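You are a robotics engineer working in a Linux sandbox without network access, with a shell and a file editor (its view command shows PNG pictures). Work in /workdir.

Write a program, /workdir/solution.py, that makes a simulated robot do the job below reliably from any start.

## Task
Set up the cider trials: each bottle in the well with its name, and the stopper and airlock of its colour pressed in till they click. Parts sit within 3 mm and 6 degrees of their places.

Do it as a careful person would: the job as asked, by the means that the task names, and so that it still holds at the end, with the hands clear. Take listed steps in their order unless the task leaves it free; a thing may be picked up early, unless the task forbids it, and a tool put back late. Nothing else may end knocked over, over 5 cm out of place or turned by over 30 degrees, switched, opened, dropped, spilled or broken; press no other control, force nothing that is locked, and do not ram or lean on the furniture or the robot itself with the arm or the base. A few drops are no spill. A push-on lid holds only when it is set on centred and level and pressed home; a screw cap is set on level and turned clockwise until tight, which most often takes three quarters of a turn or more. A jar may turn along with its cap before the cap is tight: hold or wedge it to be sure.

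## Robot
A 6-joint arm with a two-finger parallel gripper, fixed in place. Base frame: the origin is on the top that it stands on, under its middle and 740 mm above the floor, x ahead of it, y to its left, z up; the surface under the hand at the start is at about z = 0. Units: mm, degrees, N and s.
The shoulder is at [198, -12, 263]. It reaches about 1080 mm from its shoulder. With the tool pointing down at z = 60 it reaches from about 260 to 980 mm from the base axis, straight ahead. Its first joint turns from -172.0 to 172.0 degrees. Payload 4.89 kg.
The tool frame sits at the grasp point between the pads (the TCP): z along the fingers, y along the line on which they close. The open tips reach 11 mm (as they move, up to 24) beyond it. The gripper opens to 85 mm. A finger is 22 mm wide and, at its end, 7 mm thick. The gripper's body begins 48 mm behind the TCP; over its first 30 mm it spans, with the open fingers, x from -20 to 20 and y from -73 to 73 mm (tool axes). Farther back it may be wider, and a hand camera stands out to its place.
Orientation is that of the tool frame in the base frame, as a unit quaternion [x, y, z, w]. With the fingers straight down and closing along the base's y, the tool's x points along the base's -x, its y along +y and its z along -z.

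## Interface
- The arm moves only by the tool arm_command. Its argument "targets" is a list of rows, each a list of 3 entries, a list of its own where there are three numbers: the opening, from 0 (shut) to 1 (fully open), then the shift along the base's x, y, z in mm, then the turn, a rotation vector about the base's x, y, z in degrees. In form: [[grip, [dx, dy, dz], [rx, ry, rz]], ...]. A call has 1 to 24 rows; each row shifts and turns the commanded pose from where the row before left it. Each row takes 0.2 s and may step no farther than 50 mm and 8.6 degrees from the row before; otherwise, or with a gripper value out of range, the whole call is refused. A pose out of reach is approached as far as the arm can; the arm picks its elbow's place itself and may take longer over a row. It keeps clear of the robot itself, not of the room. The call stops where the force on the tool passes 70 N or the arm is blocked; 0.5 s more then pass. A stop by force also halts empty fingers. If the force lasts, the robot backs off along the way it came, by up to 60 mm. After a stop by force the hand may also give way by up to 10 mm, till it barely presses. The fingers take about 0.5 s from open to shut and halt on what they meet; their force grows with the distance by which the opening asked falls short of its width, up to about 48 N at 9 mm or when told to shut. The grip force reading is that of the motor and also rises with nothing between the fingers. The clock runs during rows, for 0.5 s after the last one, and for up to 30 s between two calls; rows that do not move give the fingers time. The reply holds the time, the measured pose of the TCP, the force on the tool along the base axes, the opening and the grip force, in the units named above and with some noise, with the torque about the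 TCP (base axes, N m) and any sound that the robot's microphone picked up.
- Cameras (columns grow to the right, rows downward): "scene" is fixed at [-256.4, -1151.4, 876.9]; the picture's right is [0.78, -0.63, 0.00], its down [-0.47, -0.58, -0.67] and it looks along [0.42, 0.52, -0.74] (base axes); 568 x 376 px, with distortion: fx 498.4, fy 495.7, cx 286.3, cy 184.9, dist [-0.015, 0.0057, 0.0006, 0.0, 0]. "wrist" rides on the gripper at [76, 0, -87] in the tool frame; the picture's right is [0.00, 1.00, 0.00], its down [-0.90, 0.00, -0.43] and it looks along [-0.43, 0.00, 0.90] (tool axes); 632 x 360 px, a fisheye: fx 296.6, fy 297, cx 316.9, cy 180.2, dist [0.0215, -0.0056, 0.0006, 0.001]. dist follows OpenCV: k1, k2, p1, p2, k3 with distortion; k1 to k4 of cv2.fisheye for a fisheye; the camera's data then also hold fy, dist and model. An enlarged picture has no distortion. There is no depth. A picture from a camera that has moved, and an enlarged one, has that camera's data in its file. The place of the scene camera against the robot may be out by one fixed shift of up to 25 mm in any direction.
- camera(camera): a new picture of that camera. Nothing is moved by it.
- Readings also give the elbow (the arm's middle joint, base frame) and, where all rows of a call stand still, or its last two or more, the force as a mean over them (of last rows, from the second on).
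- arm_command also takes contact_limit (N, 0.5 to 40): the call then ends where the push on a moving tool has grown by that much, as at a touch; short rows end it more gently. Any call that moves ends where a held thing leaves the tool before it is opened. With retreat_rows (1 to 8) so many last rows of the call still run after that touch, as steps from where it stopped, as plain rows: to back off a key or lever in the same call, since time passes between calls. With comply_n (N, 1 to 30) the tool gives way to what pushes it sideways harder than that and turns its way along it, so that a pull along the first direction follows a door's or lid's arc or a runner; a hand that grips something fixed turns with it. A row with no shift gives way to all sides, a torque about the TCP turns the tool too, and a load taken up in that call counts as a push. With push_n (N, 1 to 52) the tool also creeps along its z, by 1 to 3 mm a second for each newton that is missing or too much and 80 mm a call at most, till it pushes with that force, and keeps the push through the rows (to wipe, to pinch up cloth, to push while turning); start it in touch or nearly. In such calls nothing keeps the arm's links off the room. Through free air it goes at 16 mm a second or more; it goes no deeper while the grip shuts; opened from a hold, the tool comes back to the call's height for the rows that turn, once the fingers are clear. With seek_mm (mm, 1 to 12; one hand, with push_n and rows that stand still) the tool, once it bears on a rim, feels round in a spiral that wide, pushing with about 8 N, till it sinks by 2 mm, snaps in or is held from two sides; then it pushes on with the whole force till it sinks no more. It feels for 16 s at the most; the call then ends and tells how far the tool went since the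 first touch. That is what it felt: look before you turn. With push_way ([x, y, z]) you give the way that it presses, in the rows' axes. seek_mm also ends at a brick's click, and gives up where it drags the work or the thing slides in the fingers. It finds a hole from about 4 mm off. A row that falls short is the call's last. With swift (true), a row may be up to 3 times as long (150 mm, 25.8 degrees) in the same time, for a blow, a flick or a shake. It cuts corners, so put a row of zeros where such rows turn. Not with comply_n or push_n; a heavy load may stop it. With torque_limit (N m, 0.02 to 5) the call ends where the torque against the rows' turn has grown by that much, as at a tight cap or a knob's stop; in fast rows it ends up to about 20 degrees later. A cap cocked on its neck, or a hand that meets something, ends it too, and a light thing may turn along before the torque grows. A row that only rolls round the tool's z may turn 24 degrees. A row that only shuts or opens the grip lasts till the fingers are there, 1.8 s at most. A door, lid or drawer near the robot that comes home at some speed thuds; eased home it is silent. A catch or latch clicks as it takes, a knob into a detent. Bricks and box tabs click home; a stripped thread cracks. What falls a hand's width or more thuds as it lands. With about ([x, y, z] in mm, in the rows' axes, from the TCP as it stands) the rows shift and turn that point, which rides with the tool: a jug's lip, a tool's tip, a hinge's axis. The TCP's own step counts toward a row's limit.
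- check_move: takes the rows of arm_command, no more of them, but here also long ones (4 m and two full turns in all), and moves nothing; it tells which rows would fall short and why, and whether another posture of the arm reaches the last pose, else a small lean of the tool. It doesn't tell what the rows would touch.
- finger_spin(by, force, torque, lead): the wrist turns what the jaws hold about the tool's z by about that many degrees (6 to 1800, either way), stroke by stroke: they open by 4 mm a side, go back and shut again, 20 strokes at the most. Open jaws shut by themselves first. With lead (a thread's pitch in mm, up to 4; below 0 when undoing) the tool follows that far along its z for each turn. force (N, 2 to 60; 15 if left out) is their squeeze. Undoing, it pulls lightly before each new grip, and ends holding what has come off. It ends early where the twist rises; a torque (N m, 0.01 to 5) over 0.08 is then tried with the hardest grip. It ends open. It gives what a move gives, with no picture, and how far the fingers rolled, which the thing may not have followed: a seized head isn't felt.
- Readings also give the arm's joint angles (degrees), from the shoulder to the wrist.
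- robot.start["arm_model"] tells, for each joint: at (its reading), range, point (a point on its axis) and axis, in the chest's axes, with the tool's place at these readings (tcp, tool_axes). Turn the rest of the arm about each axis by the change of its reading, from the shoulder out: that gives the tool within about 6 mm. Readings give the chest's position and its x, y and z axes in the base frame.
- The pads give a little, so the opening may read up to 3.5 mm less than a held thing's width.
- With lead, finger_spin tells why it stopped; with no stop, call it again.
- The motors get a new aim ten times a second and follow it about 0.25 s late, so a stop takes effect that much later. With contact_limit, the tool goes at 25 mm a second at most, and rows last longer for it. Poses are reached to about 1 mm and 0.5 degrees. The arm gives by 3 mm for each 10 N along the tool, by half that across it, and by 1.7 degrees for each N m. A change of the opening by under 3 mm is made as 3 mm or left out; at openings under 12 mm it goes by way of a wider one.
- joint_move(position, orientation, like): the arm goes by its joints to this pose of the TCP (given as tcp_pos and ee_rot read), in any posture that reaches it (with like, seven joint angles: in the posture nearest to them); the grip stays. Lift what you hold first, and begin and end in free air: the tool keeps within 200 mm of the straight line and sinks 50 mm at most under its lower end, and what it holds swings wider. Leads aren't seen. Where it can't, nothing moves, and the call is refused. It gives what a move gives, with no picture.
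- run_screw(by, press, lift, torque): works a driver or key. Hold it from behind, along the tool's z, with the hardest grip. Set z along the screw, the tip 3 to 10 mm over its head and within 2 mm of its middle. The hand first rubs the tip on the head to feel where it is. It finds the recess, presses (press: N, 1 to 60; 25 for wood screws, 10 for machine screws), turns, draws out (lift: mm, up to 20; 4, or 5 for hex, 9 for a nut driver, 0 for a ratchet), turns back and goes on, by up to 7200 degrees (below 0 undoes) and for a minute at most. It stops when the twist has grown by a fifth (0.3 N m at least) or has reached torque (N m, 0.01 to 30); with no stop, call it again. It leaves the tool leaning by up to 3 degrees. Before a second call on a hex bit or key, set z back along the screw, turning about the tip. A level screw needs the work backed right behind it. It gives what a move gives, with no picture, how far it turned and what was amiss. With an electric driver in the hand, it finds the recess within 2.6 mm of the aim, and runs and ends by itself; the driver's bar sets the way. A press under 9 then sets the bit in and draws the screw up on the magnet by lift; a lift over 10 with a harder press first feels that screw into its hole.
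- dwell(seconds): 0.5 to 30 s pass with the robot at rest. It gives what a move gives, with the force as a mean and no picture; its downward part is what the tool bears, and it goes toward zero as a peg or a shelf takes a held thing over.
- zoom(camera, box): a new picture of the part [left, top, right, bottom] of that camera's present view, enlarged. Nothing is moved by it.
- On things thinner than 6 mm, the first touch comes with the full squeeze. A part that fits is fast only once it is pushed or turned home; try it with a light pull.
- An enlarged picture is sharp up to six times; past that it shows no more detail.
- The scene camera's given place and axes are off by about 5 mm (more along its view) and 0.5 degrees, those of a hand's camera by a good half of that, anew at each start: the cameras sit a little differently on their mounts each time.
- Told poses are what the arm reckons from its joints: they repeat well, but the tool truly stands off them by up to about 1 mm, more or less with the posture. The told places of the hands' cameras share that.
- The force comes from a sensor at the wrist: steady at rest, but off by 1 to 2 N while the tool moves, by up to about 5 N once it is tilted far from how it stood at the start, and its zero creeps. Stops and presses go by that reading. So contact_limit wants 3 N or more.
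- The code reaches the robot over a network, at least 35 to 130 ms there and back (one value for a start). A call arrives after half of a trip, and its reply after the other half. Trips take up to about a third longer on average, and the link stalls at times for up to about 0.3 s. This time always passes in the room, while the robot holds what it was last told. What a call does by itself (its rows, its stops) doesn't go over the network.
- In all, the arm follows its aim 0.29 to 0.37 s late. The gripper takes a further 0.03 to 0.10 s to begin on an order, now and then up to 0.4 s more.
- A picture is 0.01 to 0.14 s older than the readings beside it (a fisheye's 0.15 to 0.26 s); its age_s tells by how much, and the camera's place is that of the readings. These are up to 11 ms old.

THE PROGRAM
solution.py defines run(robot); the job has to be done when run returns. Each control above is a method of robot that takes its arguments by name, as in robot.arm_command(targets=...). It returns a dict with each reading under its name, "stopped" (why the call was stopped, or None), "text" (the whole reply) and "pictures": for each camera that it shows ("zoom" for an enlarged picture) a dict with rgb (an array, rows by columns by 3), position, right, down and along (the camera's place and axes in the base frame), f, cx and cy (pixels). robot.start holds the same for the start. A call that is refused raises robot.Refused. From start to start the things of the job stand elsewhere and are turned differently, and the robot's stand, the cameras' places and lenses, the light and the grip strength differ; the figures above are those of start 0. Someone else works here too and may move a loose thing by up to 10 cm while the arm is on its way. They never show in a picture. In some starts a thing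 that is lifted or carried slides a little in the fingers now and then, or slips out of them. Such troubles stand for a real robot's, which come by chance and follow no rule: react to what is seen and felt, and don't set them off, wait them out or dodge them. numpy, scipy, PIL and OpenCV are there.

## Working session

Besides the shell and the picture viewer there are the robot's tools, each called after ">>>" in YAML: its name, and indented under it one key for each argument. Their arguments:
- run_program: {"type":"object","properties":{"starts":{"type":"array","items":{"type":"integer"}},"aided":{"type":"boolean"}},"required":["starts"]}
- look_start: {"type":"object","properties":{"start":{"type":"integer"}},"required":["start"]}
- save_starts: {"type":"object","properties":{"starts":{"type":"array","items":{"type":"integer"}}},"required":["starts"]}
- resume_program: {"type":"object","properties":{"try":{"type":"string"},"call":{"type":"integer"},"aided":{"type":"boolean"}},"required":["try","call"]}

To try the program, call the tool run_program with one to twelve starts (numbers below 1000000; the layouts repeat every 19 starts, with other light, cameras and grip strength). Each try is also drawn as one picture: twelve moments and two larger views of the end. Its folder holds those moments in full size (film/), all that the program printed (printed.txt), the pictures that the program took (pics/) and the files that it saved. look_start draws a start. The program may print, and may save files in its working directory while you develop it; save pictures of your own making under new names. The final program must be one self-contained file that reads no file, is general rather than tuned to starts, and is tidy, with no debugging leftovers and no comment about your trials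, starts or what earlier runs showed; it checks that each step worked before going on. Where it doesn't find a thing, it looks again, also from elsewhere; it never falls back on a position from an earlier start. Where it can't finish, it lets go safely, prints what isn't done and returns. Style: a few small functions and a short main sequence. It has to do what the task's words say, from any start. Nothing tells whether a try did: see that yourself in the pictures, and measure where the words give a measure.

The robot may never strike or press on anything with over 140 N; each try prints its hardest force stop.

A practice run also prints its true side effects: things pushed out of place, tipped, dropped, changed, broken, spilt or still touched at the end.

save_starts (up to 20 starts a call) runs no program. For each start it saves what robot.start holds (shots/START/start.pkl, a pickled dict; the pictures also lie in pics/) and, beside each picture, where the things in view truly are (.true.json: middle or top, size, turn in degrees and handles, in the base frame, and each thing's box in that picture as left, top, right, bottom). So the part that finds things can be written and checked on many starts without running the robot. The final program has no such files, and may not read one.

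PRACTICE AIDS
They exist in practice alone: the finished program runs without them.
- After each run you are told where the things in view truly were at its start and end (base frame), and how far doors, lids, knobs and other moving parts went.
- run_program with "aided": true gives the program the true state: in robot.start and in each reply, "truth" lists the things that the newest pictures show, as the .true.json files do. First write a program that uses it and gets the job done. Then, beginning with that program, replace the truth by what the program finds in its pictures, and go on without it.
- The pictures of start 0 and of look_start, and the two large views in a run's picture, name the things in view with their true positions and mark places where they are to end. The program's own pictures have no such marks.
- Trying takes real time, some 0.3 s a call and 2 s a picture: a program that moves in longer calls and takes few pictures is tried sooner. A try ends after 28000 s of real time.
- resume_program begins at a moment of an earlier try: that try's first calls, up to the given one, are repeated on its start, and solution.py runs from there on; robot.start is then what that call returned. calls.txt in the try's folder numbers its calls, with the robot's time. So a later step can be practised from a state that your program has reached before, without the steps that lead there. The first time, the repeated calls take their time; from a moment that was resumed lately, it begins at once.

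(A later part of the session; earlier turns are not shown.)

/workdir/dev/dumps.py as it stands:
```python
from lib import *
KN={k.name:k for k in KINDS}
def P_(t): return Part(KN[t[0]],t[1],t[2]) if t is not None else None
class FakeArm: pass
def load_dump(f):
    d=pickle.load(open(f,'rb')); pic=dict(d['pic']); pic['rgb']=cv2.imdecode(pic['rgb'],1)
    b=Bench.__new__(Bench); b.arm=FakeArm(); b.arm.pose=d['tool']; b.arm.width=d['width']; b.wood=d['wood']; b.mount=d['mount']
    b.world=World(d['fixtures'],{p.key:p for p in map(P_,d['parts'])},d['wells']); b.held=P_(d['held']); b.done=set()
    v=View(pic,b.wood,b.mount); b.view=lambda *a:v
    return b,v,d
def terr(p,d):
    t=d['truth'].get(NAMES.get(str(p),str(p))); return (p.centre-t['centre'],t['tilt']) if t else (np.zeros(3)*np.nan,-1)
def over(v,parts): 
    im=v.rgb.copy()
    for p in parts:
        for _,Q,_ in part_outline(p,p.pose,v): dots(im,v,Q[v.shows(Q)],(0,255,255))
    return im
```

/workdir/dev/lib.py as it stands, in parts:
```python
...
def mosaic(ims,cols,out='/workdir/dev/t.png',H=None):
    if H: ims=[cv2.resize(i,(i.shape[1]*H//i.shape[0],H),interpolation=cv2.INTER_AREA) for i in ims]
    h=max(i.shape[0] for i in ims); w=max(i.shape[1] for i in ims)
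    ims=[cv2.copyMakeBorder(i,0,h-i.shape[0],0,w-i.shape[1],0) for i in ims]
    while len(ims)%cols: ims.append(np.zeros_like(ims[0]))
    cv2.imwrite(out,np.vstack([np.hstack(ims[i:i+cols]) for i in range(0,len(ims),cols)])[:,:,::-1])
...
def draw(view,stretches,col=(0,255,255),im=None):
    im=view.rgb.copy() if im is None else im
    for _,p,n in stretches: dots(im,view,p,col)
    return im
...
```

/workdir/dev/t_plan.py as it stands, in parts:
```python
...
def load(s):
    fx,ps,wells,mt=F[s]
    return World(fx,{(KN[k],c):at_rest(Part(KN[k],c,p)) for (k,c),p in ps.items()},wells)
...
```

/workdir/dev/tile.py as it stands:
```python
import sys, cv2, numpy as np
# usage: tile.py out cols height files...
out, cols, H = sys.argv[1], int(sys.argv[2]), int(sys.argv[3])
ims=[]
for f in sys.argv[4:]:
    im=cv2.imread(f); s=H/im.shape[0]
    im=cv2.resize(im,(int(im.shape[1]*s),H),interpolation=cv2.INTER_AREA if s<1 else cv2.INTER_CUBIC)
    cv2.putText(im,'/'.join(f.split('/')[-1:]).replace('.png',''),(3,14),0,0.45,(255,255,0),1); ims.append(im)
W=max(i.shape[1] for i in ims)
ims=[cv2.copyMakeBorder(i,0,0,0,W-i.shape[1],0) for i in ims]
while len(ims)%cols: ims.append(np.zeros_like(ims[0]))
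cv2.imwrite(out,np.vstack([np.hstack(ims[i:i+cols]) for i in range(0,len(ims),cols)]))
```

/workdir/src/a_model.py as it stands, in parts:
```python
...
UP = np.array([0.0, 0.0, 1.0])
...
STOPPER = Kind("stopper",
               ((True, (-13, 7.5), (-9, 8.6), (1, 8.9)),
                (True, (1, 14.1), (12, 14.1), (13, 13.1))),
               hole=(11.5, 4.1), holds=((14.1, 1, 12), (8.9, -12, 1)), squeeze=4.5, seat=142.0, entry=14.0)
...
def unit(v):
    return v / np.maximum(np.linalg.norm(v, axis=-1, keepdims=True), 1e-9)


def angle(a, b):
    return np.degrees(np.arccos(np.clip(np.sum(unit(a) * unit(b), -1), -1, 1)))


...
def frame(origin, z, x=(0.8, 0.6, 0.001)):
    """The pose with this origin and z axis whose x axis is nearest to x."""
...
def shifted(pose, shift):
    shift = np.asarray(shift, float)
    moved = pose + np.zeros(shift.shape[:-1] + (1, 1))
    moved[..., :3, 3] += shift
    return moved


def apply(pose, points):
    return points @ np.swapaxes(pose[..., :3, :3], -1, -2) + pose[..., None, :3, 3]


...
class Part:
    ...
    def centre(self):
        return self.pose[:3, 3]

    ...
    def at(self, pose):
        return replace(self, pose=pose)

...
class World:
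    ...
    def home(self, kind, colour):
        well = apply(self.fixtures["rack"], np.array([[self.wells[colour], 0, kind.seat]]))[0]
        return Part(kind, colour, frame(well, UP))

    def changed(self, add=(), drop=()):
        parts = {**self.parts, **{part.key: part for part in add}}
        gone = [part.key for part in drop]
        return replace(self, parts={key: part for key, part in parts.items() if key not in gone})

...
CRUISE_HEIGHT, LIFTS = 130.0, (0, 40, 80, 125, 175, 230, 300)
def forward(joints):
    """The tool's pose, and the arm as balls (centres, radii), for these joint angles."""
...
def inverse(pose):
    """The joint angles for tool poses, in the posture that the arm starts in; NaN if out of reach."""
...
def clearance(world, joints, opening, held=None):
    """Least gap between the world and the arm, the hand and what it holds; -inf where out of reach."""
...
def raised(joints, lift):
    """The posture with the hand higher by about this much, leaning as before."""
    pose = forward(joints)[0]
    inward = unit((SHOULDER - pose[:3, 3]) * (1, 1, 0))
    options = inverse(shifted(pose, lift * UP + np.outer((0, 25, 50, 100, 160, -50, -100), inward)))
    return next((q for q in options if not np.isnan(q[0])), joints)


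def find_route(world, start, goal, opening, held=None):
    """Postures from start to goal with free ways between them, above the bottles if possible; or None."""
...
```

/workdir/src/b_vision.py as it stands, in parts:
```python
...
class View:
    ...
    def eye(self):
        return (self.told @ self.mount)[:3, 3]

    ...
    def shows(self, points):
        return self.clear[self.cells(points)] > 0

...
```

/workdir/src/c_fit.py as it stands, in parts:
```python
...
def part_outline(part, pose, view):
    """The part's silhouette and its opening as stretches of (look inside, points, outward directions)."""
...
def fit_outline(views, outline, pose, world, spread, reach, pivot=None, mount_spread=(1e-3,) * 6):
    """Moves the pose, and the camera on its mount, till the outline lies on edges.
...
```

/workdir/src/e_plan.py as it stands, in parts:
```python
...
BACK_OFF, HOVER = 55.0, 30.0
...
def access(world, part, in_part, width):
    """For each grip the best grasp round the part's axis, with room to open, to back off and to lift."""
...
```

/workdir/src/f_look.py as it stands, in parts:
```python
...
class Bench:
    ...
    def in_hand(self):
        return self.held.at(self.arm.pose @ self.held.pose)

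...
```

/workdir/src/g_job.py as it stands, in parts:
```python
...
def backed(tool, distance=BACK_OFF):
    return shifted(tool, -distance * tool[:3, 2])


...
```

View /workdir/dev/t.png

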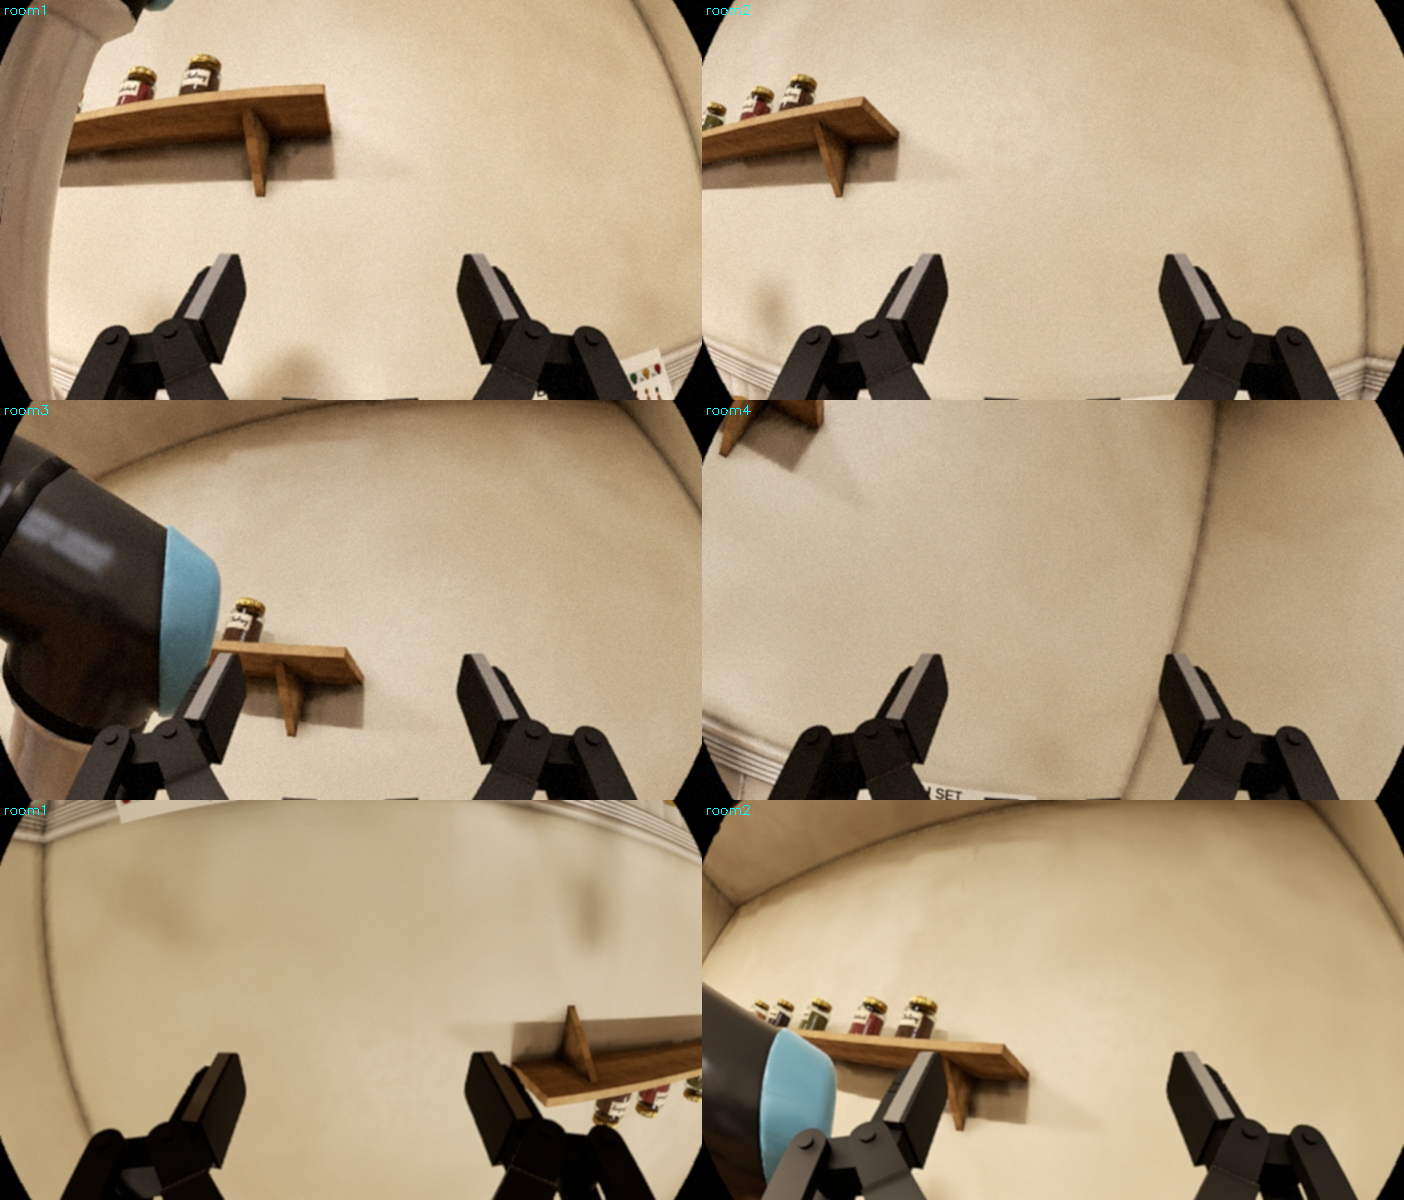

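```bash
cd /workdir && cat > dev/t_shelf.py <<'E'
from lib import *
obs={3:{'front':[(0,324,85),(1,162,97),(2,349,248)],'wall':[(0,331,136),(1,196,143),(2,362,283)],'bracket':[(0,262,196),(1,138,196),(2,293,335)],'jar':[(0,204,56),(1,102,75),(2,250,199)],'corner':[(1,665,360),]},
     0:{'front':[(0,546,306),(1,303,245)],'wall':[(0,513,264),(1,325,280)],'bracket':[(0,572,206),(1,259,330)]}}
for s in obs:
    rack,pics=pickle.load(open(f'runs/017_start{s}/room.pkl','rb'))
    for n,o in obs[s].items():
        if len(o)<2: continue
        A=np.zeros((3,3)); b=np.zeros(3); L=[]
        for i,u,v in o:
            p=pics[i]; K=np.array([[p['f'],0,p['cx']],[0,p['fy'],p['cy']],[0,0,1]])
            xy=cv2.fisheye.undistortPoints(np.array([[[u/1.111,v/1.111]]]),K,np.array(p['dist'][:4]))[0,0]
            d=unit(xy[0]*np.array(p['right'])+xy[1]*np.array(p['down'])+np.array(p['along'])); M=np.eye(3)-np.outer(d,d)
            A+=M; b+=M@p['position']; L.append((M,np.array(p['position'])))
        X=np.linalg.solve(A,b); print(s,n,apply(np.linalg.inv(rack),X[None])[0],[round(np.linalg.norm(M@(X-e)),1) for M,e in L])
E
PYTHONPATH=dev:$PYTHONPATH python3 dev/t_shelf.py; cat runs/017_start0/printed.txt
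```

```text
3 front [-194.14  305.2   758.24] [np.float64(1.2), np.float64(1.1), np.float64(2.2)]
3 wall [-195.96  471.08  742.18] [np.float64(2.8), np.float64(5.2), np.float64(4.8)]
3 bracket [-330.51  468.15  615.42] [np.float64(1.7), np.float64(0.1), np.float64(1.6)]
3 jar [-469.3   378.7   902.35] [np.float64(2.3), np.float64(2.0), np.float64(3.0)]
0 front [-201.14  297.95  758.77] [np.float64(1.6), np.float64(1.6)]
0 wall [-206.57  460.13  746.59] [np.float64(0.6), np.float64(0.6)]
0 bracket [-339.09  456.07  614.1 ] [np.float64(2.0), np.float64(2.0)]
194
the arm was stopped on its way
54
154
82
the arm was stopped on its way
```

View /workdir/runs/017_start0/film.png

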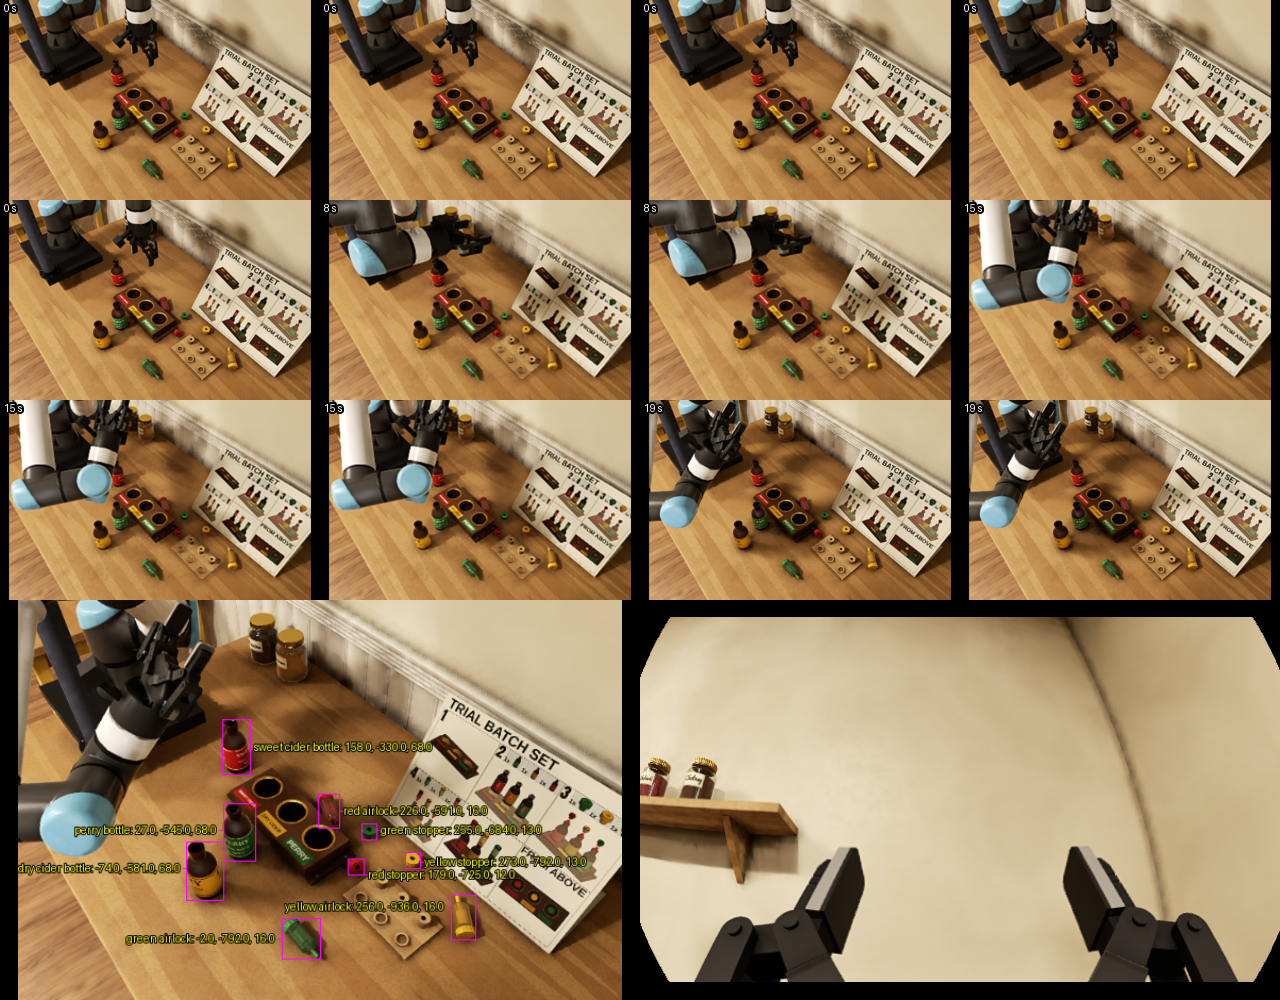

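```bash
cd /workdir && for s in 4 13 16; do echo "=== $s"; grep -v '^ (\|^$' runs/016_start$s/trace.txt | grep -v "find_part\|contact_limit': 8.0}.*w [4-9][0-9]\.\|measure_rack" | grep -v "bottle" | cut -c1-170 | awk '/stopper/{f=1} f' | head -64; done
```

```text
=== 4
[66 149s]   has_moved red stopper True 0.21  err[ 2.4  0.8 14.3] tilt154/0
[76 165s] survey  (19.3s)
[90 210s] pick w29.2 g37.7 F[ 0.3  0.4 -4.3] 
[92 217s] hover c5 
[93 217s]   held [ 2.5  0.7 -0.7 -0.8 -0.6 -0.1] sup0.64 w29.2 g37.8  err[-0.3  1.4  0.8] tilt1/1
[93 217s] measure_seat [-0.7  0.4  0. ] sup0.89 
[97 224s]     cmd {'contact_limit': 8.0} [256.0, -412.6, 146.1] F [0.2, -0.2, -2.0] w 29.2 37.6  stopped in row 2: TOUCH 
[97 224s] enter True left[ 0.  -0.6  1.8] F[ 0.2 -0.2 -2. ] 
[99 227s] insert True 
[105 233s] best_transfer green stopper c32 w28+16 phi0 tilt0 (4.1s)
[108 242s] sight_part green stopper moved[-0.4  0.2  0.8] sup0.89 err[0.4 1.8 0.8] tilt0/0 
[111 249s]     cmd {} [112.3, -512.2, 41.1] F [0.3, 0.1, 0.3] w 25.5 7.2  stopped in row 3: the held thing left the tool 
[112 250s] pick w25.2 g6.8 F[ 0.2 -0.5 -0.6] 
[113 254s] hover c16 
[114 254s]   held [-0.9 -1.3  0.9  0.8  0.3  0. ] sup0.68 w25.2 g6.6  err[1.4 0.5 0.8] tilt1/1
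[114 254s] measure_seat [1.9 0.9 0. ] sup0.75 
[116 259s]     cmd {'contact_limit': 8.0} [257.3, -590.8, 171.3] F [0.1, 0.0, 1.5] w 28.9 22.9  stopped in row 3: TOUCH 
[116 259s] enter True left[-0.2 -1.   1.6] F[0.1 0.  1.5] 
[123 266s]     cmd {} [257.5, -590.6, 169.9] F [-0.4, 5.0, 24.6] w 28.9 37.0 snap  
[126 270s] insert True 
[127 270s] sight_part green stopper moved[2.7 0.5 1.1] sup0.84 err[2.  1.3 1.1] tilt0/0 
[127 270s] install green stopper done=True
[132 276s] best_transfer yellow stopper c31 w28+16 phi0 tilt0 
[136 287s] sight_part yellow stopper moved[-1.2  1.8  0.8] sup0.89 err[0.1 2.1 0.8] tilt0/0 
[141 296s]     cmd {} [97.3, -865.8, 41.5] F [0.5, 0.3, 0.2] w 25.2 10.6  stopped in row 3: the held thing left the tool 
[142 297s]     cmd {} [97.5, -865.4, 82.2] F [0.2, 0.0, -0.3] w 23.7 0.1  stopped in row 3: the held thing left the tool 
[142 297s] pick TROUBLE it didn't come up with the hand
[142 297s] install TROUBLE it didn't come up with the hand
[142 297s] let_go  
[147 303s] best_transfer red stopper c42 w28+16 phi0 tilt0 
[150 311s] sight_part red stopper moved[0.6 2.4 0.7] sup0.82 err[1.6 1.7 0.7] tilt0/0 
[155 320s]     cmd {} [316.8, -529.8, 41.5] F [0.4, 0.5, 0.1] w 25.2 6.7  stopped in row 3: the held thing left the tool 
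[156 321s] pick w25.2 g5.8 F[-0.1  0.2 -0.2] 
[157 324s] hover c14 
[158 324s]   held [-0.4 -1.   1.   0.6  0.1 -0.1] sup0.69 w25.2 g5.2  err[1.1 1.3 0.3] tilt1/0
[158 324s] measure_seat [1.1 0.9 0. ] sup0.69 
[161 329s]     cmd {'contact_limit': 8.0} [256.6, -409.4, 171.6] F [0.7, -0.1, 1.5] w 28.9 23.5  stopped in row 3: TOUCH 
[161 329s] enter True left[ 0.4 -0.5  1.3] F[ 0.7 -0.1  1.5] 
[167 335s]     cmd {} [256.8, -409.9, 170.3] F [2.6, 5.4, 24.2] w 28.9 36.5 snap  
[170 340s] insert True 
[171 340s] sight_part red stopper moved[0.9 1.9 0.9] sup0.73 err[1.5 1.7 0.8] tilt0/0 
[171 340s] install red stopper done=True
[181 356s] survey  (8.6s)
[186 370s] best_transfer yellow stopper c49 w28+16 phi70 tilt9 
[189 376s] sight_part yellow stopper moved[-0.4 -0.5  0.3] sup0.87 err[0.5 0.1 0.8] tilt63/65 
[195 386s] pick w25.2 g5.2 F[0.2 0.2 0.4] 
[195 386s] hover TROUBLE there is no room for the hand there
[195 386s] insert TROUBLE there is no room for the hand there
[195 386s] install TROUBLE there is no room for the hand there
[196 391s] hover c15 
[197 391s]   held [-0.6 -0.1  1.5  0.  -0.4 -0. ] sup0.73 w25.2 g5.1  err[ 0.7 -0.1 -1.2] tilt90/92
[201 397s]     cmd {'contact_limit': 5} [56.4, -578.6, 30.9] F [1.7, 0.4, -2.2] w 24.8 4.1  stopped in row 2: TOUCH 
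[203 400s] put_down  
[203 400s] let_go  
[208 405s] best_transfer yellow stopper c53 w28+16 phi80 tilt11 
[211 412s] sight_part yellow stopper moved[-0.1 -0.6  0. ] sup0.80 err[ 0.6 -0.2  0.3] tilt88/90 
[214 418s]     cmd {} [52.9, -573.5, 31.4] F [1.3, -0.2, -0.9] w 25.5 5.3  stopped in row 3: the held thing left the tool 
[215 419s] pick w25.5 g5.2 F[ 1.2 -0.2 -1. ] 
[215 419s] hover TROUBLE there is no free way for the arm
[215 419s] insert TROUBLE there is no free way for the arm
[215 419s] install TROUBLE there is no free way for the arm
[216 421s] hover c13 
[217 421s]   held [-0.5  0.   1.3 -0.  -0.4  0.1] sup0.80 w25.5 g5.6  err[ 1.1 -0.2 -0.7] tilt90/92
[220 426s]     cmd {'contact_limit': 5} [53.1, -578.9, 30.3] F [1.3, -0.2, -1.1] w 24.8 7.6  stopped in row 2: TOUCH 
=== 13
[91 183s] best_transfer green stopper NONE 
[91 183s] best_transfer green stopper c40 w28+16 phi100 tilt49 ASIDE (3.6s)
[94 196s] sight_part green stopper moved[-1.6 -0.6  0.3] sup0.83 err[-0.  -2.3  1.2] tilt153/158 
[98 203s]     cmd {} [253.3, -660.1, 27.2] F [0.5, -0.9, -1.3] w 25.7 12.9  stopped in row 3: the held thing left the tool 
[99 204s]     cmd {} [253.5, -660.1, 70.6] F [0.2, -0.4, -1.2] w 23.3 0.0  stopped in row 4: the held thing left the tool 
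[99 204s] pick TROUBLE it didn't come up with the hand
[99 204s] install TROUBLE it didn't come up with the hand
[99 204s] let_go  
[104 210s] best_transfer yellow stopper c31 w28+16 phi0 tilt0 (3.7s)
[107 219s] sight_part yellow stopper moved[-0.1  0.2  1.1] sup0.89 err[ 0.9 -0.9  1.1] tilt0/0 
[111 226s] pick w25.2 g6.7 F[ 0.1 -0.1 -0.7] 
[112 232s] hover c21 
[113 232s]   held [ 2.9 -1.   1.3  0.5 -0.1  0. ] sup0.81 w25.2 g6.8  err[ 0.2 -1.2  0.1] tilt1/1
[113 232s] measure_seat [0.2 0.8 0. ] sup0.53 
[115 236s]     cmd {'contact_limit': 8.0} [256.1, -448.2, 170.8] F [-0.4, -0.2, 1.0] w 27.6 23.7  stopped in row 3: TOUCH 
[115 236s] enter True left[-0.3 -0.2  1.5] F[-0.4 -0.2  1. ] 
[120 241s]     cmd {} [256.2, -449.3, 169.5] F [-1.4, 4.8, 19.4] w 27.6 41.5 snap  
[123 245s] insert True 
[124 245s] sight_part yellow stopper moved[0.2 0.1 1.1] sup0.81 err[ 0.1 -1.6  0.9] tilt0/0 
[124 245s] install yellow stopper done=True
[129 250s] best_transfer red stopper c31 w28+16 phi0 tilt0 (3.5s)
[133 264s] sight_part red stopper moved[0.9 0.4 1.1] sup0.89 err[ 1.1 -1.3  1.1] tilt0/0 
[136 270s]     cmd {} [305.9, -677.2, 40.1] F [-0.3, -0.5, 0.8] w 25.7 8.7  stopped in row 3: the held thing left the tool 
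[137 272s] pick w25.7 g8.1 F[-0.2  0.  -0.8] 
[138 275s] hover c17 
[139 275s]   held [-1.6  0.7  0.1 -0.4  0.   0. ] sup0.67 w25.7 g7.5  err[ 0.7 -0.6  0.7] tilt1/1
[139 275s] measure_seat [-0.   1.1  0. ] sup0.69 
[141 279s]     cmd {'contact_limit': 8.0} [255.2, -359.2, 170.2] F [-0.5, 0.3, 1.1] w 28.8 25.7  stopped in row 3: TOUCH 
[141 279s] enter True left[0.4 0.1 1.7] F[-0.5  0.3  1.1] 
[147 285s]     cmd {} [255.5, -359.9, 169.3] F [-1.1, 4.8, 25.1] w 28.8 42.2 snap  
[150 289s] insert True 
[151 289s] sight_part red stopper moved[1.  1.4 1.2] sup0.82 err[ 0.9 -1.4  1. ] tilt0/0 
[151 289s] install red stopper done=True
[161 305s] survey  (9.4s)
[166 319s] best_transfer green stopper NONE 
[166 319s] best_transfer green stopper c38 w18+16 phi100 tilt61 ASIDE 
[169 330s] sight_part green stopper moved[-0.3 -0.5  0.8] sup0.85 err[ 0.5 -1.8  0.6] tilt159/159 
[173 336s]     cmd {'contact_limit': 8.0} [252.1, -655.6, 39.2] F [0.1, -1.2, -1.4] w 33.6 0.0   
[175 340s] pick w15.1 g8.8 F[ 0.4 -0.8 -1.9] 
[176 344s] hover c13 
[177 344s]   held [ 1.4  0.4  1.3 -0.2  1.3 -0.3] sup0.59 w15.1 g8.0  err[1.5 0.  0.5] tilt91/89
[179 348s]     cmd {'contact_limit': 5} [51.8, -551.2, 32.6] F [0.0, -0.2, 0.0] w 15.1 8.7  stopped in row 2: TOUCH 
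[181 351s] put_down  
[181 351s] install green stopper done=None
[186 358s] best_transfer green stopper c55 w28+16 phi-100 tilt11 
[189 365s] sight_part green stopper moved[-0.1  0.4  0.4] sup0.87 err[-0.2 -1.6  0.6] tilt89/90 
[194 374s]     cmd {} [21.7, -558.7, 34.6] F [0.1, -0.2, 0.5] w 25.9 8.8  stopped in row 3: the held thing left the tool 
[195 375s] pick w25.7 g8.6 F[ 0.2 -0.3 -0.6] 
[196 381s] hover c23 
[197 381s]   held [-0.8  0.6  1.1 -0.1  1.5 -0.7] sup0.72 w25.2 g8.3  err[ 0.6 -0.5 -0.2] tilt2/1
[197 381s] measure_seat [1. 1. 0.] sup0.82 
[199 385s]     cmd {'contact_limit': 8.0} [243.1, -555.7, 154.7] F [0.9, -0.1, -5.6] w 28.8 28.3 snap stopped in row 3: TOUCH 
[199 385s] enter True left[0.3 0.7 0.3] F[ 0.9 -0.1 -5.6] 
[201 388s] insert True 
[202 388s] sight_part green stopper moved[-0.8 -1.9  1. ] sup0.74 err[-0.9 -2.6  0.7] tilt0/0 
[202 388s] install green stopper done=True
[207 395s] best_transfer green airlock c30 w31+16 phi50 tilt39 
[210 403s] sight_part green airlock moved[ 0.1  0.5 -0.3] sup0.82 err[ 0.8 -0.6  0.2] tilt93/89 
[214 410s] pick w31.7 g42.0 F[ 1.  -0.4 -1.8] 
[215 415s] hover c11 
[216 415s]   held [-0.2  0.4  0.7 -0.5 -3.8  0.5] sup0.78 w31.7 g41.8  err[ 0.4 -0.5  0.4] tilt4/5
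[216 415s] measure_seat [-0.  -0.6  0. ] sup0.79 
[218 419s]     cmd {'contact_limit': 8.0} [256.7, -527.8, 216.8] F [-0.2, 1.0, -0.8] w 31.7 42.3  stopped in row 2: TOUCH 
[219 422s]     cmd {'push_n': 14, 'seek_mm': 5, 'push_way': [0, 0, -1]} [257.1, -527.3, 200.8] F [-0.4, 0.2, 1.2] w 31.7 42.9 snap stopped in row 3: it sank and bears aga
=== 16
[89 199s] best_transfer green stopper c56 w28+16 phi50 tilt15 
[92 207s] sight_part green stopper moved[-0.3  0.2  0.5] sup0.86 err[-1.9  0.   0.8] tilt63/65 
[98 218s] pick w25.5 g7.8 F[ 1.   0.2 -0.4] 
[98 218s] hover TROUBLE there is no room for the hand there
[98 218s] insert TROUBLE there is no room for the hand there
[98 218s] install TROUBLE there is no room for the hand there
[99 223s] hover c13 
[100 223s]   held [-0.4  0.3  1.7 -0.2  0.7  0.1] sup0.74 w25.5 g6.9  err[-1.5 -0.1 -1. ] tilt1/3
[102 227s]     cmd {'contact_limit': 5} [407.1, -465.4, 37.5] F [-0.3, 0.7, 1.4] w 25.2 6.5  stopped in row 2: TOUCH 
[104 230s] put_down  
[104 230s] let_go  
[109 238s] best_transfer yellow stopper c31 w28+16 phi0 tilt0 (3.9s)
[113 251s] sight_part yellow stopper moved[0.2 1.1 0.7] sup0.89 err[-2.1  0.2  0.7] tilt0/0 
[116 257s]     cmd {} [532.2, -103.8, 41.9] F [0.4, -0.4, 0.5] w 25.2 6.3  stopped in row 3: the held thing left the tool 
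[117 259s] pick w25.2 g6.0 F[ 0.4 -0.4 -0.3] 
[118 264s] hover c14 
[119 264s]   held [-0.3  0.7  0.3 -0.3 -0.2  0. ] sup0.82 w25.2 g6.0  err[-0.5 -0.5  0.7] tilt0/0
[119 264s] measure_seat [0.8 0.4 0. ] sup0.75 
[121 268s]     cmd {'contact_limit': 8.0} [462.3, -244.4, 172.2] F [1.2, 0.4, 1.8] w 27.5 22.2  stopped in row 3: TOUCH 
[121 268s] enter True left[ 0.6 -0.1  2.7] F[1.2 0.4 1.8] 
[126 273s]     cmd {} [462.5, -244.8, 170.9] F [1.4, 3.4, 18.0] w 27.5 40.5 snap  
[129 278s] insert True 
[130 278s] sight_part yellow stopper moved[0.7 0.7 1.2] sup0.80 err[-1.5 -1.3  0.7] tilt0/0 
[130 278s] install yellow stopper done=True
[135 282s] best_transfer red stopper c31 w28+16 phi0 tilt0 
[138 293s] sight_part red stopper moved[0.6 0.9 0.9] sup0.89 err[-2.   0.3  0.9] tilt0/0 
[143 302s] pick w24.0 g10.3 F[ 0.4 -0.2 -0.1] 
[144 304s] hover c12 
[145 304s]   held [-0.4 -0.6  0.8  0.4  0.7 -0. ] sup0.77 w24.0 g10.8  err[-0.6 -0.4 -0.2] tilt1/0
[145 304s] measure_seat [-0.2  0.9  0. ] sup0.71 
[149 311s]     cmd {'contact_limit': 8.0} [398.1, -180.0, 171.8] F [0.9, -0.1, 1.5] w 27.5 24.1  stopped in row 3: TOUCH 
[149 311s] enter True left[ 0.4 -0.3  0.6] F[ 0.9 -0.1  1.5] 
[154 316s]     cmd {} [398.8, -180.0, 170.6] F [-1.1, 3.1, 17.0] w 27.5 40.9 snap  
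[157 320s] insert True 
[158 320s] sight_part red stopper moved[0.3 2.  1.1] sup0.84 err[-1.5  0.6  0.9] tilt0/0 
[158 320s] install red stopper done=True
[163 326s] best_transfer green stopper c31 w28+16 phi0 tilt0 
[167 338s] sight_part green stopper moved[-1.5  0.1  0.6] sup0.89 err[-2.5 -1.4  0.6] tilt0/0 
[171 346s] pick w24.8 g8.0 F[ 0.5 -0.1 -0.5] 
[172 349s] hover c13 
[173 349s]   held [-1.   1.   0.6 -0.6 -0.4  0. ] sup0.82 w24.8 g7.7  err[-2.  -1.8 -0.5] tilt1/1
[173 349s] measure_seat [ 0.5 -0.1  0. ] sup0.53 
[175 353s]     cmd {'contact_limit': 8.0} [526.1, -309.2, 170.7] F [1.0, -0.1, -1.1] w 27.5 22.7 snap stopped in row 3: TOUCH 
[175 353s] enter True left[ 0.3 -0.1  0.6] F[ 1.  -0.1 -1.1] 
[177 356s] insert True 
[178 356s] sight_part green stopper moved[ 0.5 -0.3  1.2] sup0.89 err[-2.  -1.8  0.5] tilt0/0 
[178 356s] install green stopper done=True
[183 361s] best_transfer green airlock c32 w31+16 phi-90 tilt4 
[187 372s] sight_part green airlock moved[-0.   1.1 -0.1] sup0.63 err[-2.4 -0.5 -0. ] tilt89/89 
[193 384s] pick w31.5 g41.1 F[ 0.4 -0.1 -0.3] 
[194 389s] hover c13 
[195 389s]   held [-1.  -1.  -1.3  0.3  0.   0.2] sup0.81 w31.5 g41.3  err[-1.5 -1.1  0.1] tilt0/1
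[195 389s] measure_seat [1.4 0.8 0. ] sup0.75 
[197 393s]     cmd {'contact_limit': 8.0} [520.3, -322.4, 196.5] F [-1.2, 0.7, 3.0] w 31.5 40.8  stopped in row 3: TOUCH 
[197 393s] enter True left[-0.5  0.2  1.9] F[-1.2  0.7  3. ] 
[204 400s]     cmd {} [520.2, -323.0, 195.1] F [-2.6, 0.3, 40.6] w 31.5 41.1 snap  
[207 405s] insert True 
[208 405s] sight_part green airlock moved[ 3.   4.6 -0.3] sup0.77 err[ 0.5  3.8 -1. ] tilt0/0 
[208 405s] install green airlock done=True
[213 412s] best_transfer yellow airlock c50 w31+10 phi-100 tilt22 
[216 419s] sight_part yellow airlock moved[ 0.   0.1 -0.4] sup0.89 err[-2.  -1.2  0.2] tilt88/89 
[222 429s] pick w31.5 g41.3 F[0.3 0.9 0.3] 
[223 435s] hover c17 
[224 435s]   held [ 1.5 -1.1 -1.1  0.6 -0.9 -0.1] sup0.83 w31.5 g41.2  err[-1.4 -0.9 -0.2] tilt1/1
```

```bash
cd /workdir && grep -h -B6 "hover TROUBLE there is no free" runs/016*/trace.txt | grep "sight_part\|best_tr" | cut -c1-120; grep -l "hover TROUBLE there is no free" runs/016*/trace.txt; cat > dev/t_route.py <<'E'
from dumps import *
for f in sorted(glob.glob('runs/016*/d*_sight.pkl')):
    b,v,d=load_dump(f); part=P_(d['part'])
    if part.centre[2]>70: continue
    tool=backed(d['tool'],-BACK_OFF); held=part.at(np.linalg.inv(tool)@part.pose); W=b.world.changed(drop=[part])
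    q0=inverse(shifted(tool,(part.kind.entry+HOVER)*UP)); home=W.home(*part.key); w=2*part.kind.holds[0][0]
    g=access(W,home,np.linalg.inv(held.pose)[None],w)[0]
    if g.cost==np.inf: print(f,part,'no room'); continue
    q1=inverse(shifted(g.tool,(part.kind.entry+HOVER)*UP)); t=time.time()
    r=find_route(W,q0,q1,w,held)
    if r is None:
        print(f,part,'NO ROUTE',q0,q1,clearance(W,np.array([q0,q1]),w,held))
        for e in (q0,q1): print('   ',[round(float(clearance(W,raised(e,l)[None],w,held)[0])) for l in LIFTS],[round(float(forward(raised(e,l))[0][2,3])) for l in LIFTS])
E
PYTHONPATH=dev:$PYTHONPATH OPENBLAS_NUM_THREADS=1 python3 dev/t_route.py
```

```text
[238 439s] best_transfer yellow airlock c41 w31+16 phi100 tilt11 
[241 448s] sight_part yellow airlock moved[0.  1.3 0.5] sup0.89 err[-0.5  0.9  1.5] tilt90/89 
[290 531s] best_transfer yellow airlock c47 w31+16 phi-110 tilt23 
[293 539s] sight_part yellow airlock moved[-0.7  0.8  0.6] sup0.91 err[-1.5  0.6  0.8] tilt88/89 
[309 564s] best_transfer yellow airlock c43 w31+16 phi110 tilt21 
[312 572s] sight_part yellow airlock moved[ 1.3 -0.1  0.5] sup0.87 err[0.9 0.5 0.9] tilt90/89 
[227 432s] best_transfer yellow airlock c40 w31+16 phi-100 tilt11 
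[230 439s] sight_part yellow airlock moved[ 0.2 -0.5  0.8] sup0.83 err[ 0.6 -1.6  1.2] tilt88/89 
[271 511s] best_transfer yellow airlock c37 w31+16 phi110 tilt22 
[274 518s] sight_part yellow airlock moved[0.9 0.4 0.8] sup0.82 err[ 1.2 -1.8  1.1] tilt89/89 
[299 610s] best_transfer red airlock c39 w31+16 phi70 tilt21 
[302 619s] sight_part red airlock moved[ 0.7 -0.4  0.1] sup0.92 err[ 1.2 -2.   0.7] tilt89/89 
[208 405s] best_transfer yellow stopper c53 w28+16 phi80 tilt11 
[211 412s] sight_part yellow stopper moved[-0.1 -0.6  0. ] sup0.80 err[ 0.6 -0.2  0.3] tilt88/90 
[227 434s] best_transfer yellow stopper c55 w28+16 phi80 tilt11 
[230 441s] sight_part yellow stopper moved[-0.3 -0.7  0.1] sup0.83 err[-0.   0.3  0.2] tilt88/90 
runs/016_start0/trace.txt
runs/016_start13/trace.txt
runs/016_start2/trace.txt
runs/016_start4/trace.txt
runs/016_start0/d144_sight.pkl red stopper no room
runs/016_start0/d241_sight.pkl yellow airlock NO ROUTE [-85.2   78.11  18.42 106.31  93.56  42.29] [-118.53   49.73   82.08   25.27   36.51  166.51] [48.76 13.09]
    [49, 67, 85, 110, 133, 156, 125] [85, 125, 165, 210, 260, 315, 385]
    [13, -2, -15, -27, -37, -43, -45] [222, 262, 302, 347, 397, 452, 522]
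runs/016_start0/d293_sight.pkl yellow airlock NO ROUTE [-107.68   37.95   93.9   113.44  104.3   -13.53] [-113.68   61.28   65.43    9.62   48.7   -18.66] [ 8.08 16.54]
    [8, 0, -3, -4, -1, 4, 7] [83, 123, 163, 208, 258, 313, 383]
    [17, 29, 46, 34, 23, 13, 6] [227, 267, 307, 352, 402, 457, 527]
runs/016_start0/d312_sight.pkl yellow airlock NO ROUTE [-105.35   33.45  111.38  150.41  110.26   72.95] [-117.3    56.33   77.3    10.8    39.22  153.63] [ 7.83 30.  ]
    [8, 5, 8, 15, 16, 14, 16] [81, 121, 161, 206, 256, 311, 381]
    [30, 28, 14, 0, -14, -25, -33] [227, 267, 307, 352, 402, 457, 527]
runs/016_start0/d332_sight.pkl yellow airlock NO ROUTE [-105.52   34.58  105.71  137.51  112.36   73.74] [-117.53   55.43   77.39   10.48   39.14  154.06] [ 9.04 30.  ]
    [9, 4, 5, 12, 14, 15, 15] [83, 123, 163, 208, 258, 313, 383]
    [30, 24, 11, -4, -17, -27, -35] [235, 275, 315, 360, 410, 465, 535]
runs/016_start13/d094_sight.pkl green stopper no room
runs/016_start13/d169_sight.pkl green stopper no room
runs/016_start13/d230_sight.pkl yellow airlock NO ROUTE [-104.49   15.52  134.86  142.7    81.94   57.16] [-108.49   42.38   93.83   31.16   41.44  -11.05] [17.73 18.3 ]
    [18, 18, 18, 18, 18, 18, 19] [81, 121, 161, 206, 256, 311, 381]
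    [18, 7, -2, -6, -7, -3, 2] [239, 279, 319, 364, 414, 469, 539]
runs/016_start13/d274_sight.pkl yellow airlock NO ROUTE [-98.21  32.2  114.26 153.4  110.2   81.13] [-107.84   49.44   90.37   20.3    43.45  157.8 ] [33.42 16.61]
    [33, 30, 32, 40, 40, 40, 41] [83, 123, 163, 208, 258, 313, 383]
    [17, 31, 19, 7, -1, -4, -4] [235, 275, 315, 360, 410, 465, 535]
runs/016_start2/d302_sight.pkl red airlock NO ROUTE [-100.94   28.64  129.17  178.66   90.81 -153.44] [-56.52  21.02 108.47  67.98 134.75 159.11] [20.22 30.  ]
    [20, 26, 30, 31, 30, 31, 30] [83, 123, 163, 208, 258, 313, 383]
    [30, 65, 81, 81, 81, 81, 82] [241, 281, 321, 366, 416, 471, 541]
runs/016_start4/d230_sight.pkl yellow stopper NO ROUTE [ -99.97   31.9   112.75  149.09   99.69 -100.58] [-106.87   37.38   93.79   57.08   39.98 -167.8 ] [26.37  9.82]
    [26, 24, 27, 34, 35, 34, 34] [74, 114, 154, 199, 249, 304, 374]
    [10, 3, -1, -1, 2, 7, 9] [204, 244, 284, 329, 379, 434, 504]
```

```bash
cd /workdir && python3 dev/tile.py dev/t.png 3 400 runs/016_start3/v173_held.jpg runs/016_start3/v218_held.jpg runs/016_start3/v238_sight.jpg runs/016_start3/v182_held.jpg runs/016_start13/v197_held.jpg runs/016_start4/v114_held.jpg
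```

```text
(no output)
```

View /workdir/dev/t.png

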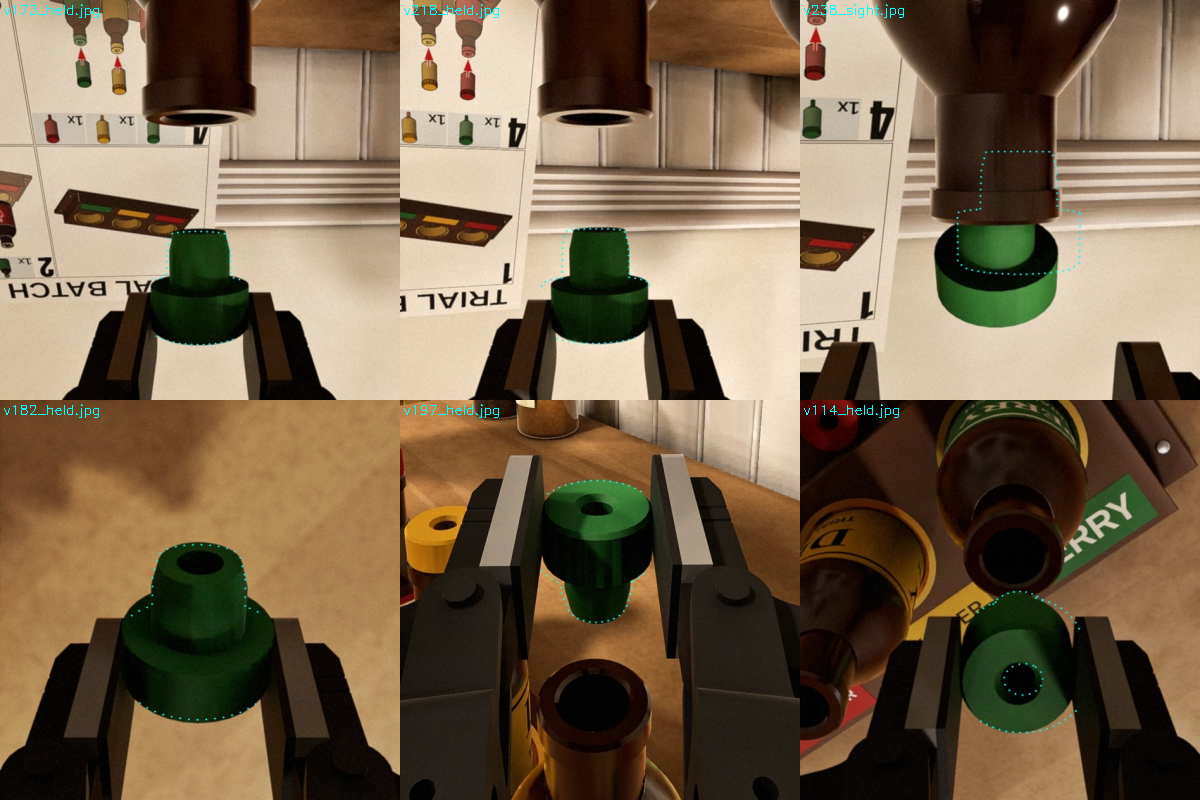

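```bash
cd /workdir && cat > dev/t_squash.py <<'E'
from dumps import *
ims=[]
for f in sorted(glob.glob('runs/01[456]*/d*_held.pkl')):
    b,v,d=load_dump(f)
    if b.held.kind is not STOPPER: continue
    tool=b.arm.pose; part=b.in_hand(); res=[]
    for sy in np.array([-1,0,1,2])+d['width']:
      for so in (1,1.04,1.08,1.15):
        def ol(pose,view):
            at=frame(pose[:3,3],tool[:3,2],tool[:3,0]); S_=at@np.diag([so,sy/28.2,so,1])@np.linalg.inv(at)
            return part_outline(part,S_@pose,view)
        pose,sup=fit_outline([v],ol,part.pose,b.world,(2,.5,2,1,4,1),6,tool@shifted(np.eye(4),(0,0,12)))
        res.append((round(sup,2),round(sy-d['width']),so,pose,ol(pose,v)))
    res.sort(key=lambda r:-r[0]); G=b.held.pose
    print(f[5:],d['width'],f'phi{angle(G[:3,2],-UP):.0f}',[r[:3] for r in res[:4]],np.linalg.inv(tool)[:3,:3]@(res[0][3]-part.pose)[:3,3])
    ims.append(draw(v,[(a,p[v.shows(p)],n) for a,p,n in res[0][4]]))
mosaic(ims[:12],4,H=330)
E
PYTHONPATH=dev:$PYTHONPATH OPENBLAS_NUM_THREADS=1 python3 dev/t_squash.py | sed 's/np.float64//g'
```

```text
014_start1/d102_held.pkl 25.9 phi0 [((0.87), 2, 1.04), ((0.86), 1, 1.08), ((0.86), 2, 1.08), ((0.85), 0, 1)] [-3.34  0.05  1.62]
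014_start1/d130_held.pkl 26.8 phi10 [((0.76), 0, 1), ((0.76), 1, 1), ((0.76), 1, 1.04), ((0.74), -1, 1.08)] [ 0.35  1.07 -0.49]
014_start1/d158_held.pkl 26.4 phi0 [((0.87), -1, 1.04), ((0.87), 0, 1.04), ((0.87), 0, 1.08), ((0.87), 1, 1.04)] [ 1.81 -0.62  0.82]
016_start0/d095_held.pkl 24.8 phi0 [((0.87), 2, 1.08), ((0.86), -1, 1.04), ((0.86), 2, 1), ((0.86), 2, 1.04)] [-2.7  -0.2   4.45]
016_start0/d124_held.pkl 25.2 phi0 [((0.87), 2, 1.08), ((0.86), -1, 1.04), ((0.86), 1, 1), ((0.86), 2, 1)] [-3.63  0.66  5.26]
016_start0/d152_held.pkl 25.2 phi30 [((0.81), 1, 1), ((0.8), 1, 1.04), ((0.8), 2, 1.04), ((0.78), 0, 1.04)] [-0.02  0.78  1.85]
016_start0/d171_held.pkl 25.2 phi20 [((0.82), -1, 1.04), ((0.82), 0, 1.08), ((0.82), 1, 1.08), ((0.81), -1, 1)] [-0.26  0.21  2.03]
016_start0/d192_held.pkl 25.5 phi20 [((0.83), 0, 1.08), ((0.82), 0, 1.04), ((0.82), 2, 1.08), ((0.81), 0, 1)] [-0.87  0.53  4.13]
016_start13/d113_held.pkl 25.2 phi0 [((0.84), -1, 1.04), ((0.84), 0, 1.04), ((0.84), 1, 1.04), ((0.84), 1, 1.08)] [ 2.65 -1.12  1.83]
016_start13/d139_held.pkl 25.7 phi0 [((0.73), -1, 1.04), ((0.72), 2, 1.04), ((0.71), -1, 1.08), ((0.71), 0, 1)] [-1.77  0.82  0.55]
016_start13/d177_held.pkl 15.1 phi100 [((0.36), 2, 1.04), ((0.36), 2, 1.08), ((0.33), 1, 1.08), ((0.32), 1, 1)] [1.14 0.17 1.58]
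016_start13/d197_held.pkl 25.2 phi100 [((0.75), 2, 1.04), ((0.72), 0, 1), ((0.72), 1, 1.08), ((0.7), 2, 1.08)] [-2.01  0.67  2.35]
016_start16/d100_held.pkl 25.5 phi50 [((0.77), 2, 1), ((0.75), 0, 1), ((0.75), 1, 1), ((0.75), 2, 1.04)] [-0.18  0.28  1.52]
016_start16/d119_held.pkl 25.2 phi0 [((0.86), 2, 1.04), ((0.86), 2, 1.08), ((0.85), 1, 1.08), ((0.84), -1, 1.04)] [-1.3   0.75  1.97]
016_start16/d145_held.pkl 24.0 phi0 [((0.82), 1, 1), ((0.81), -1, 1.08), ((0.81), 0, 1), ((0.81), 2, 1.08)] [ 0.53 -0.66 -0.48]
016_start16/d173_held.pkl 24.8 phi0 [((0.87), 2, 1.08), ((0.86), 1, 1.04), ((0.86), 2, 1), ((0.86), 2, 1.04)] [-3.24  1.11  4.26]
016_start2/d150_held.pkl 25.0 phi0 [((0.86), 2, 1.04), ((0.85), 2, 1.08), ((0.83), 1, 1.04), ((0.83), 1, 1.08)] [-2.04  0.2   1.58]
016_start2/d193_held.pkl 25.6 phi0 [((0.72), 0, 1.04), ((0.69), 1, 1.08), ((0.68), 1, 1.04), ((0.67), 0, 1.08)] [ 0.43 -1.87  2.02]
016_start2/d226_held.pkl 25.0 phi0 [((0.87), -1, 1.04), ((0.87), 0, 1.08), ((0.87), 2, 1.08), ((0.86), -1, 1.08)] [1.42 0.35 0.32]
016_start3/d119_held.pkl 25.7 phi0 [((0.87), 0, 1.04), ((0.86), -1, 1.04), ((0.86), -1, 1.08), ((0.86), 0, 1.08)] [-0.51  1.01  2.55]
016_start3/d142_held.pkl 25.7 phi0 [((0.87), 0, 1.04), ((0.86), -1, 1.08), ((0.86), 0, 1), ((0.86), 0, 1.08)] [-0.49  0.37  2.02]
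016_start3/d173_held.pkl 25.7 phi70 [((0.75), 1, 1), ((0.73), 2, 1.08), ((0.72), 0, 1.04), ((0.72), 2, 1.04)] [-0.04  0.61  0.85]
016_start3/d182_held.pkl 28.1 phi73 [((0.67), 2, 1), ((0.65), -1, 1.04), ((0.65), 2, 1.04), ((0.65), 2, 1.08)] [-1.26  0.21 -6.59]
016_start3/d218_held.pkl 25.2 phi70 [((0.81), 0, 1.04), ((0.8), -1, 1.04), ((0.79), 1, 1), ((0.77), 1, 1.08)] [0.79 0.8  1.55]
016_start4/d114_held.pkl 25.2 phi0 [((0.74), 0, 1), ((0.73), 0, 1.04), ((0.71), -1, 1), ((0.71), -1, 1.04)] [-0.66 -1.68  0.68]
016_start4/d158_held.pkl 25.2 phi0 [((0.82), -1, 1.08), ((0.79), 1, 1.04), ((0.78), 0, 1.08), ((0.77), 0, 1)] [-2.08 -1.44  3.7 ]
016_start4/d197_held.pkl 25.2 phi70 [((0.83), 0, 1), ((0.83), 1, 1.04), ((0.82), -1, 1), ((0.82), 2, 1)] [ 0.2  -0.26  0.28]
016_start4/d217_held.pkl 25.5 phi80 [((0.82), 0, 1), ((0.82), 0, 1.04), ((0.82), 1, 1), ((0.82), 1, 1.04)] [ 0.29 -0.11  0.23]
016_start4/d237_held.pkl 25.2 phi80 [((0.82), 0, 1.04), ((0.82), 1, 1.08), ((0.82), 2, 1), ((0.82), 2, 1.04)] [-0.96 -0.12  1.55]
016_start4/d259_held.pkl 25.2 phi90 [((0.82), 0, 1.04), ((0.81), -1, 1.04), ((0.79), 1, 1.08), ((0.78), 1, 1.04)] [-2.81 -1.16  2.48]
```

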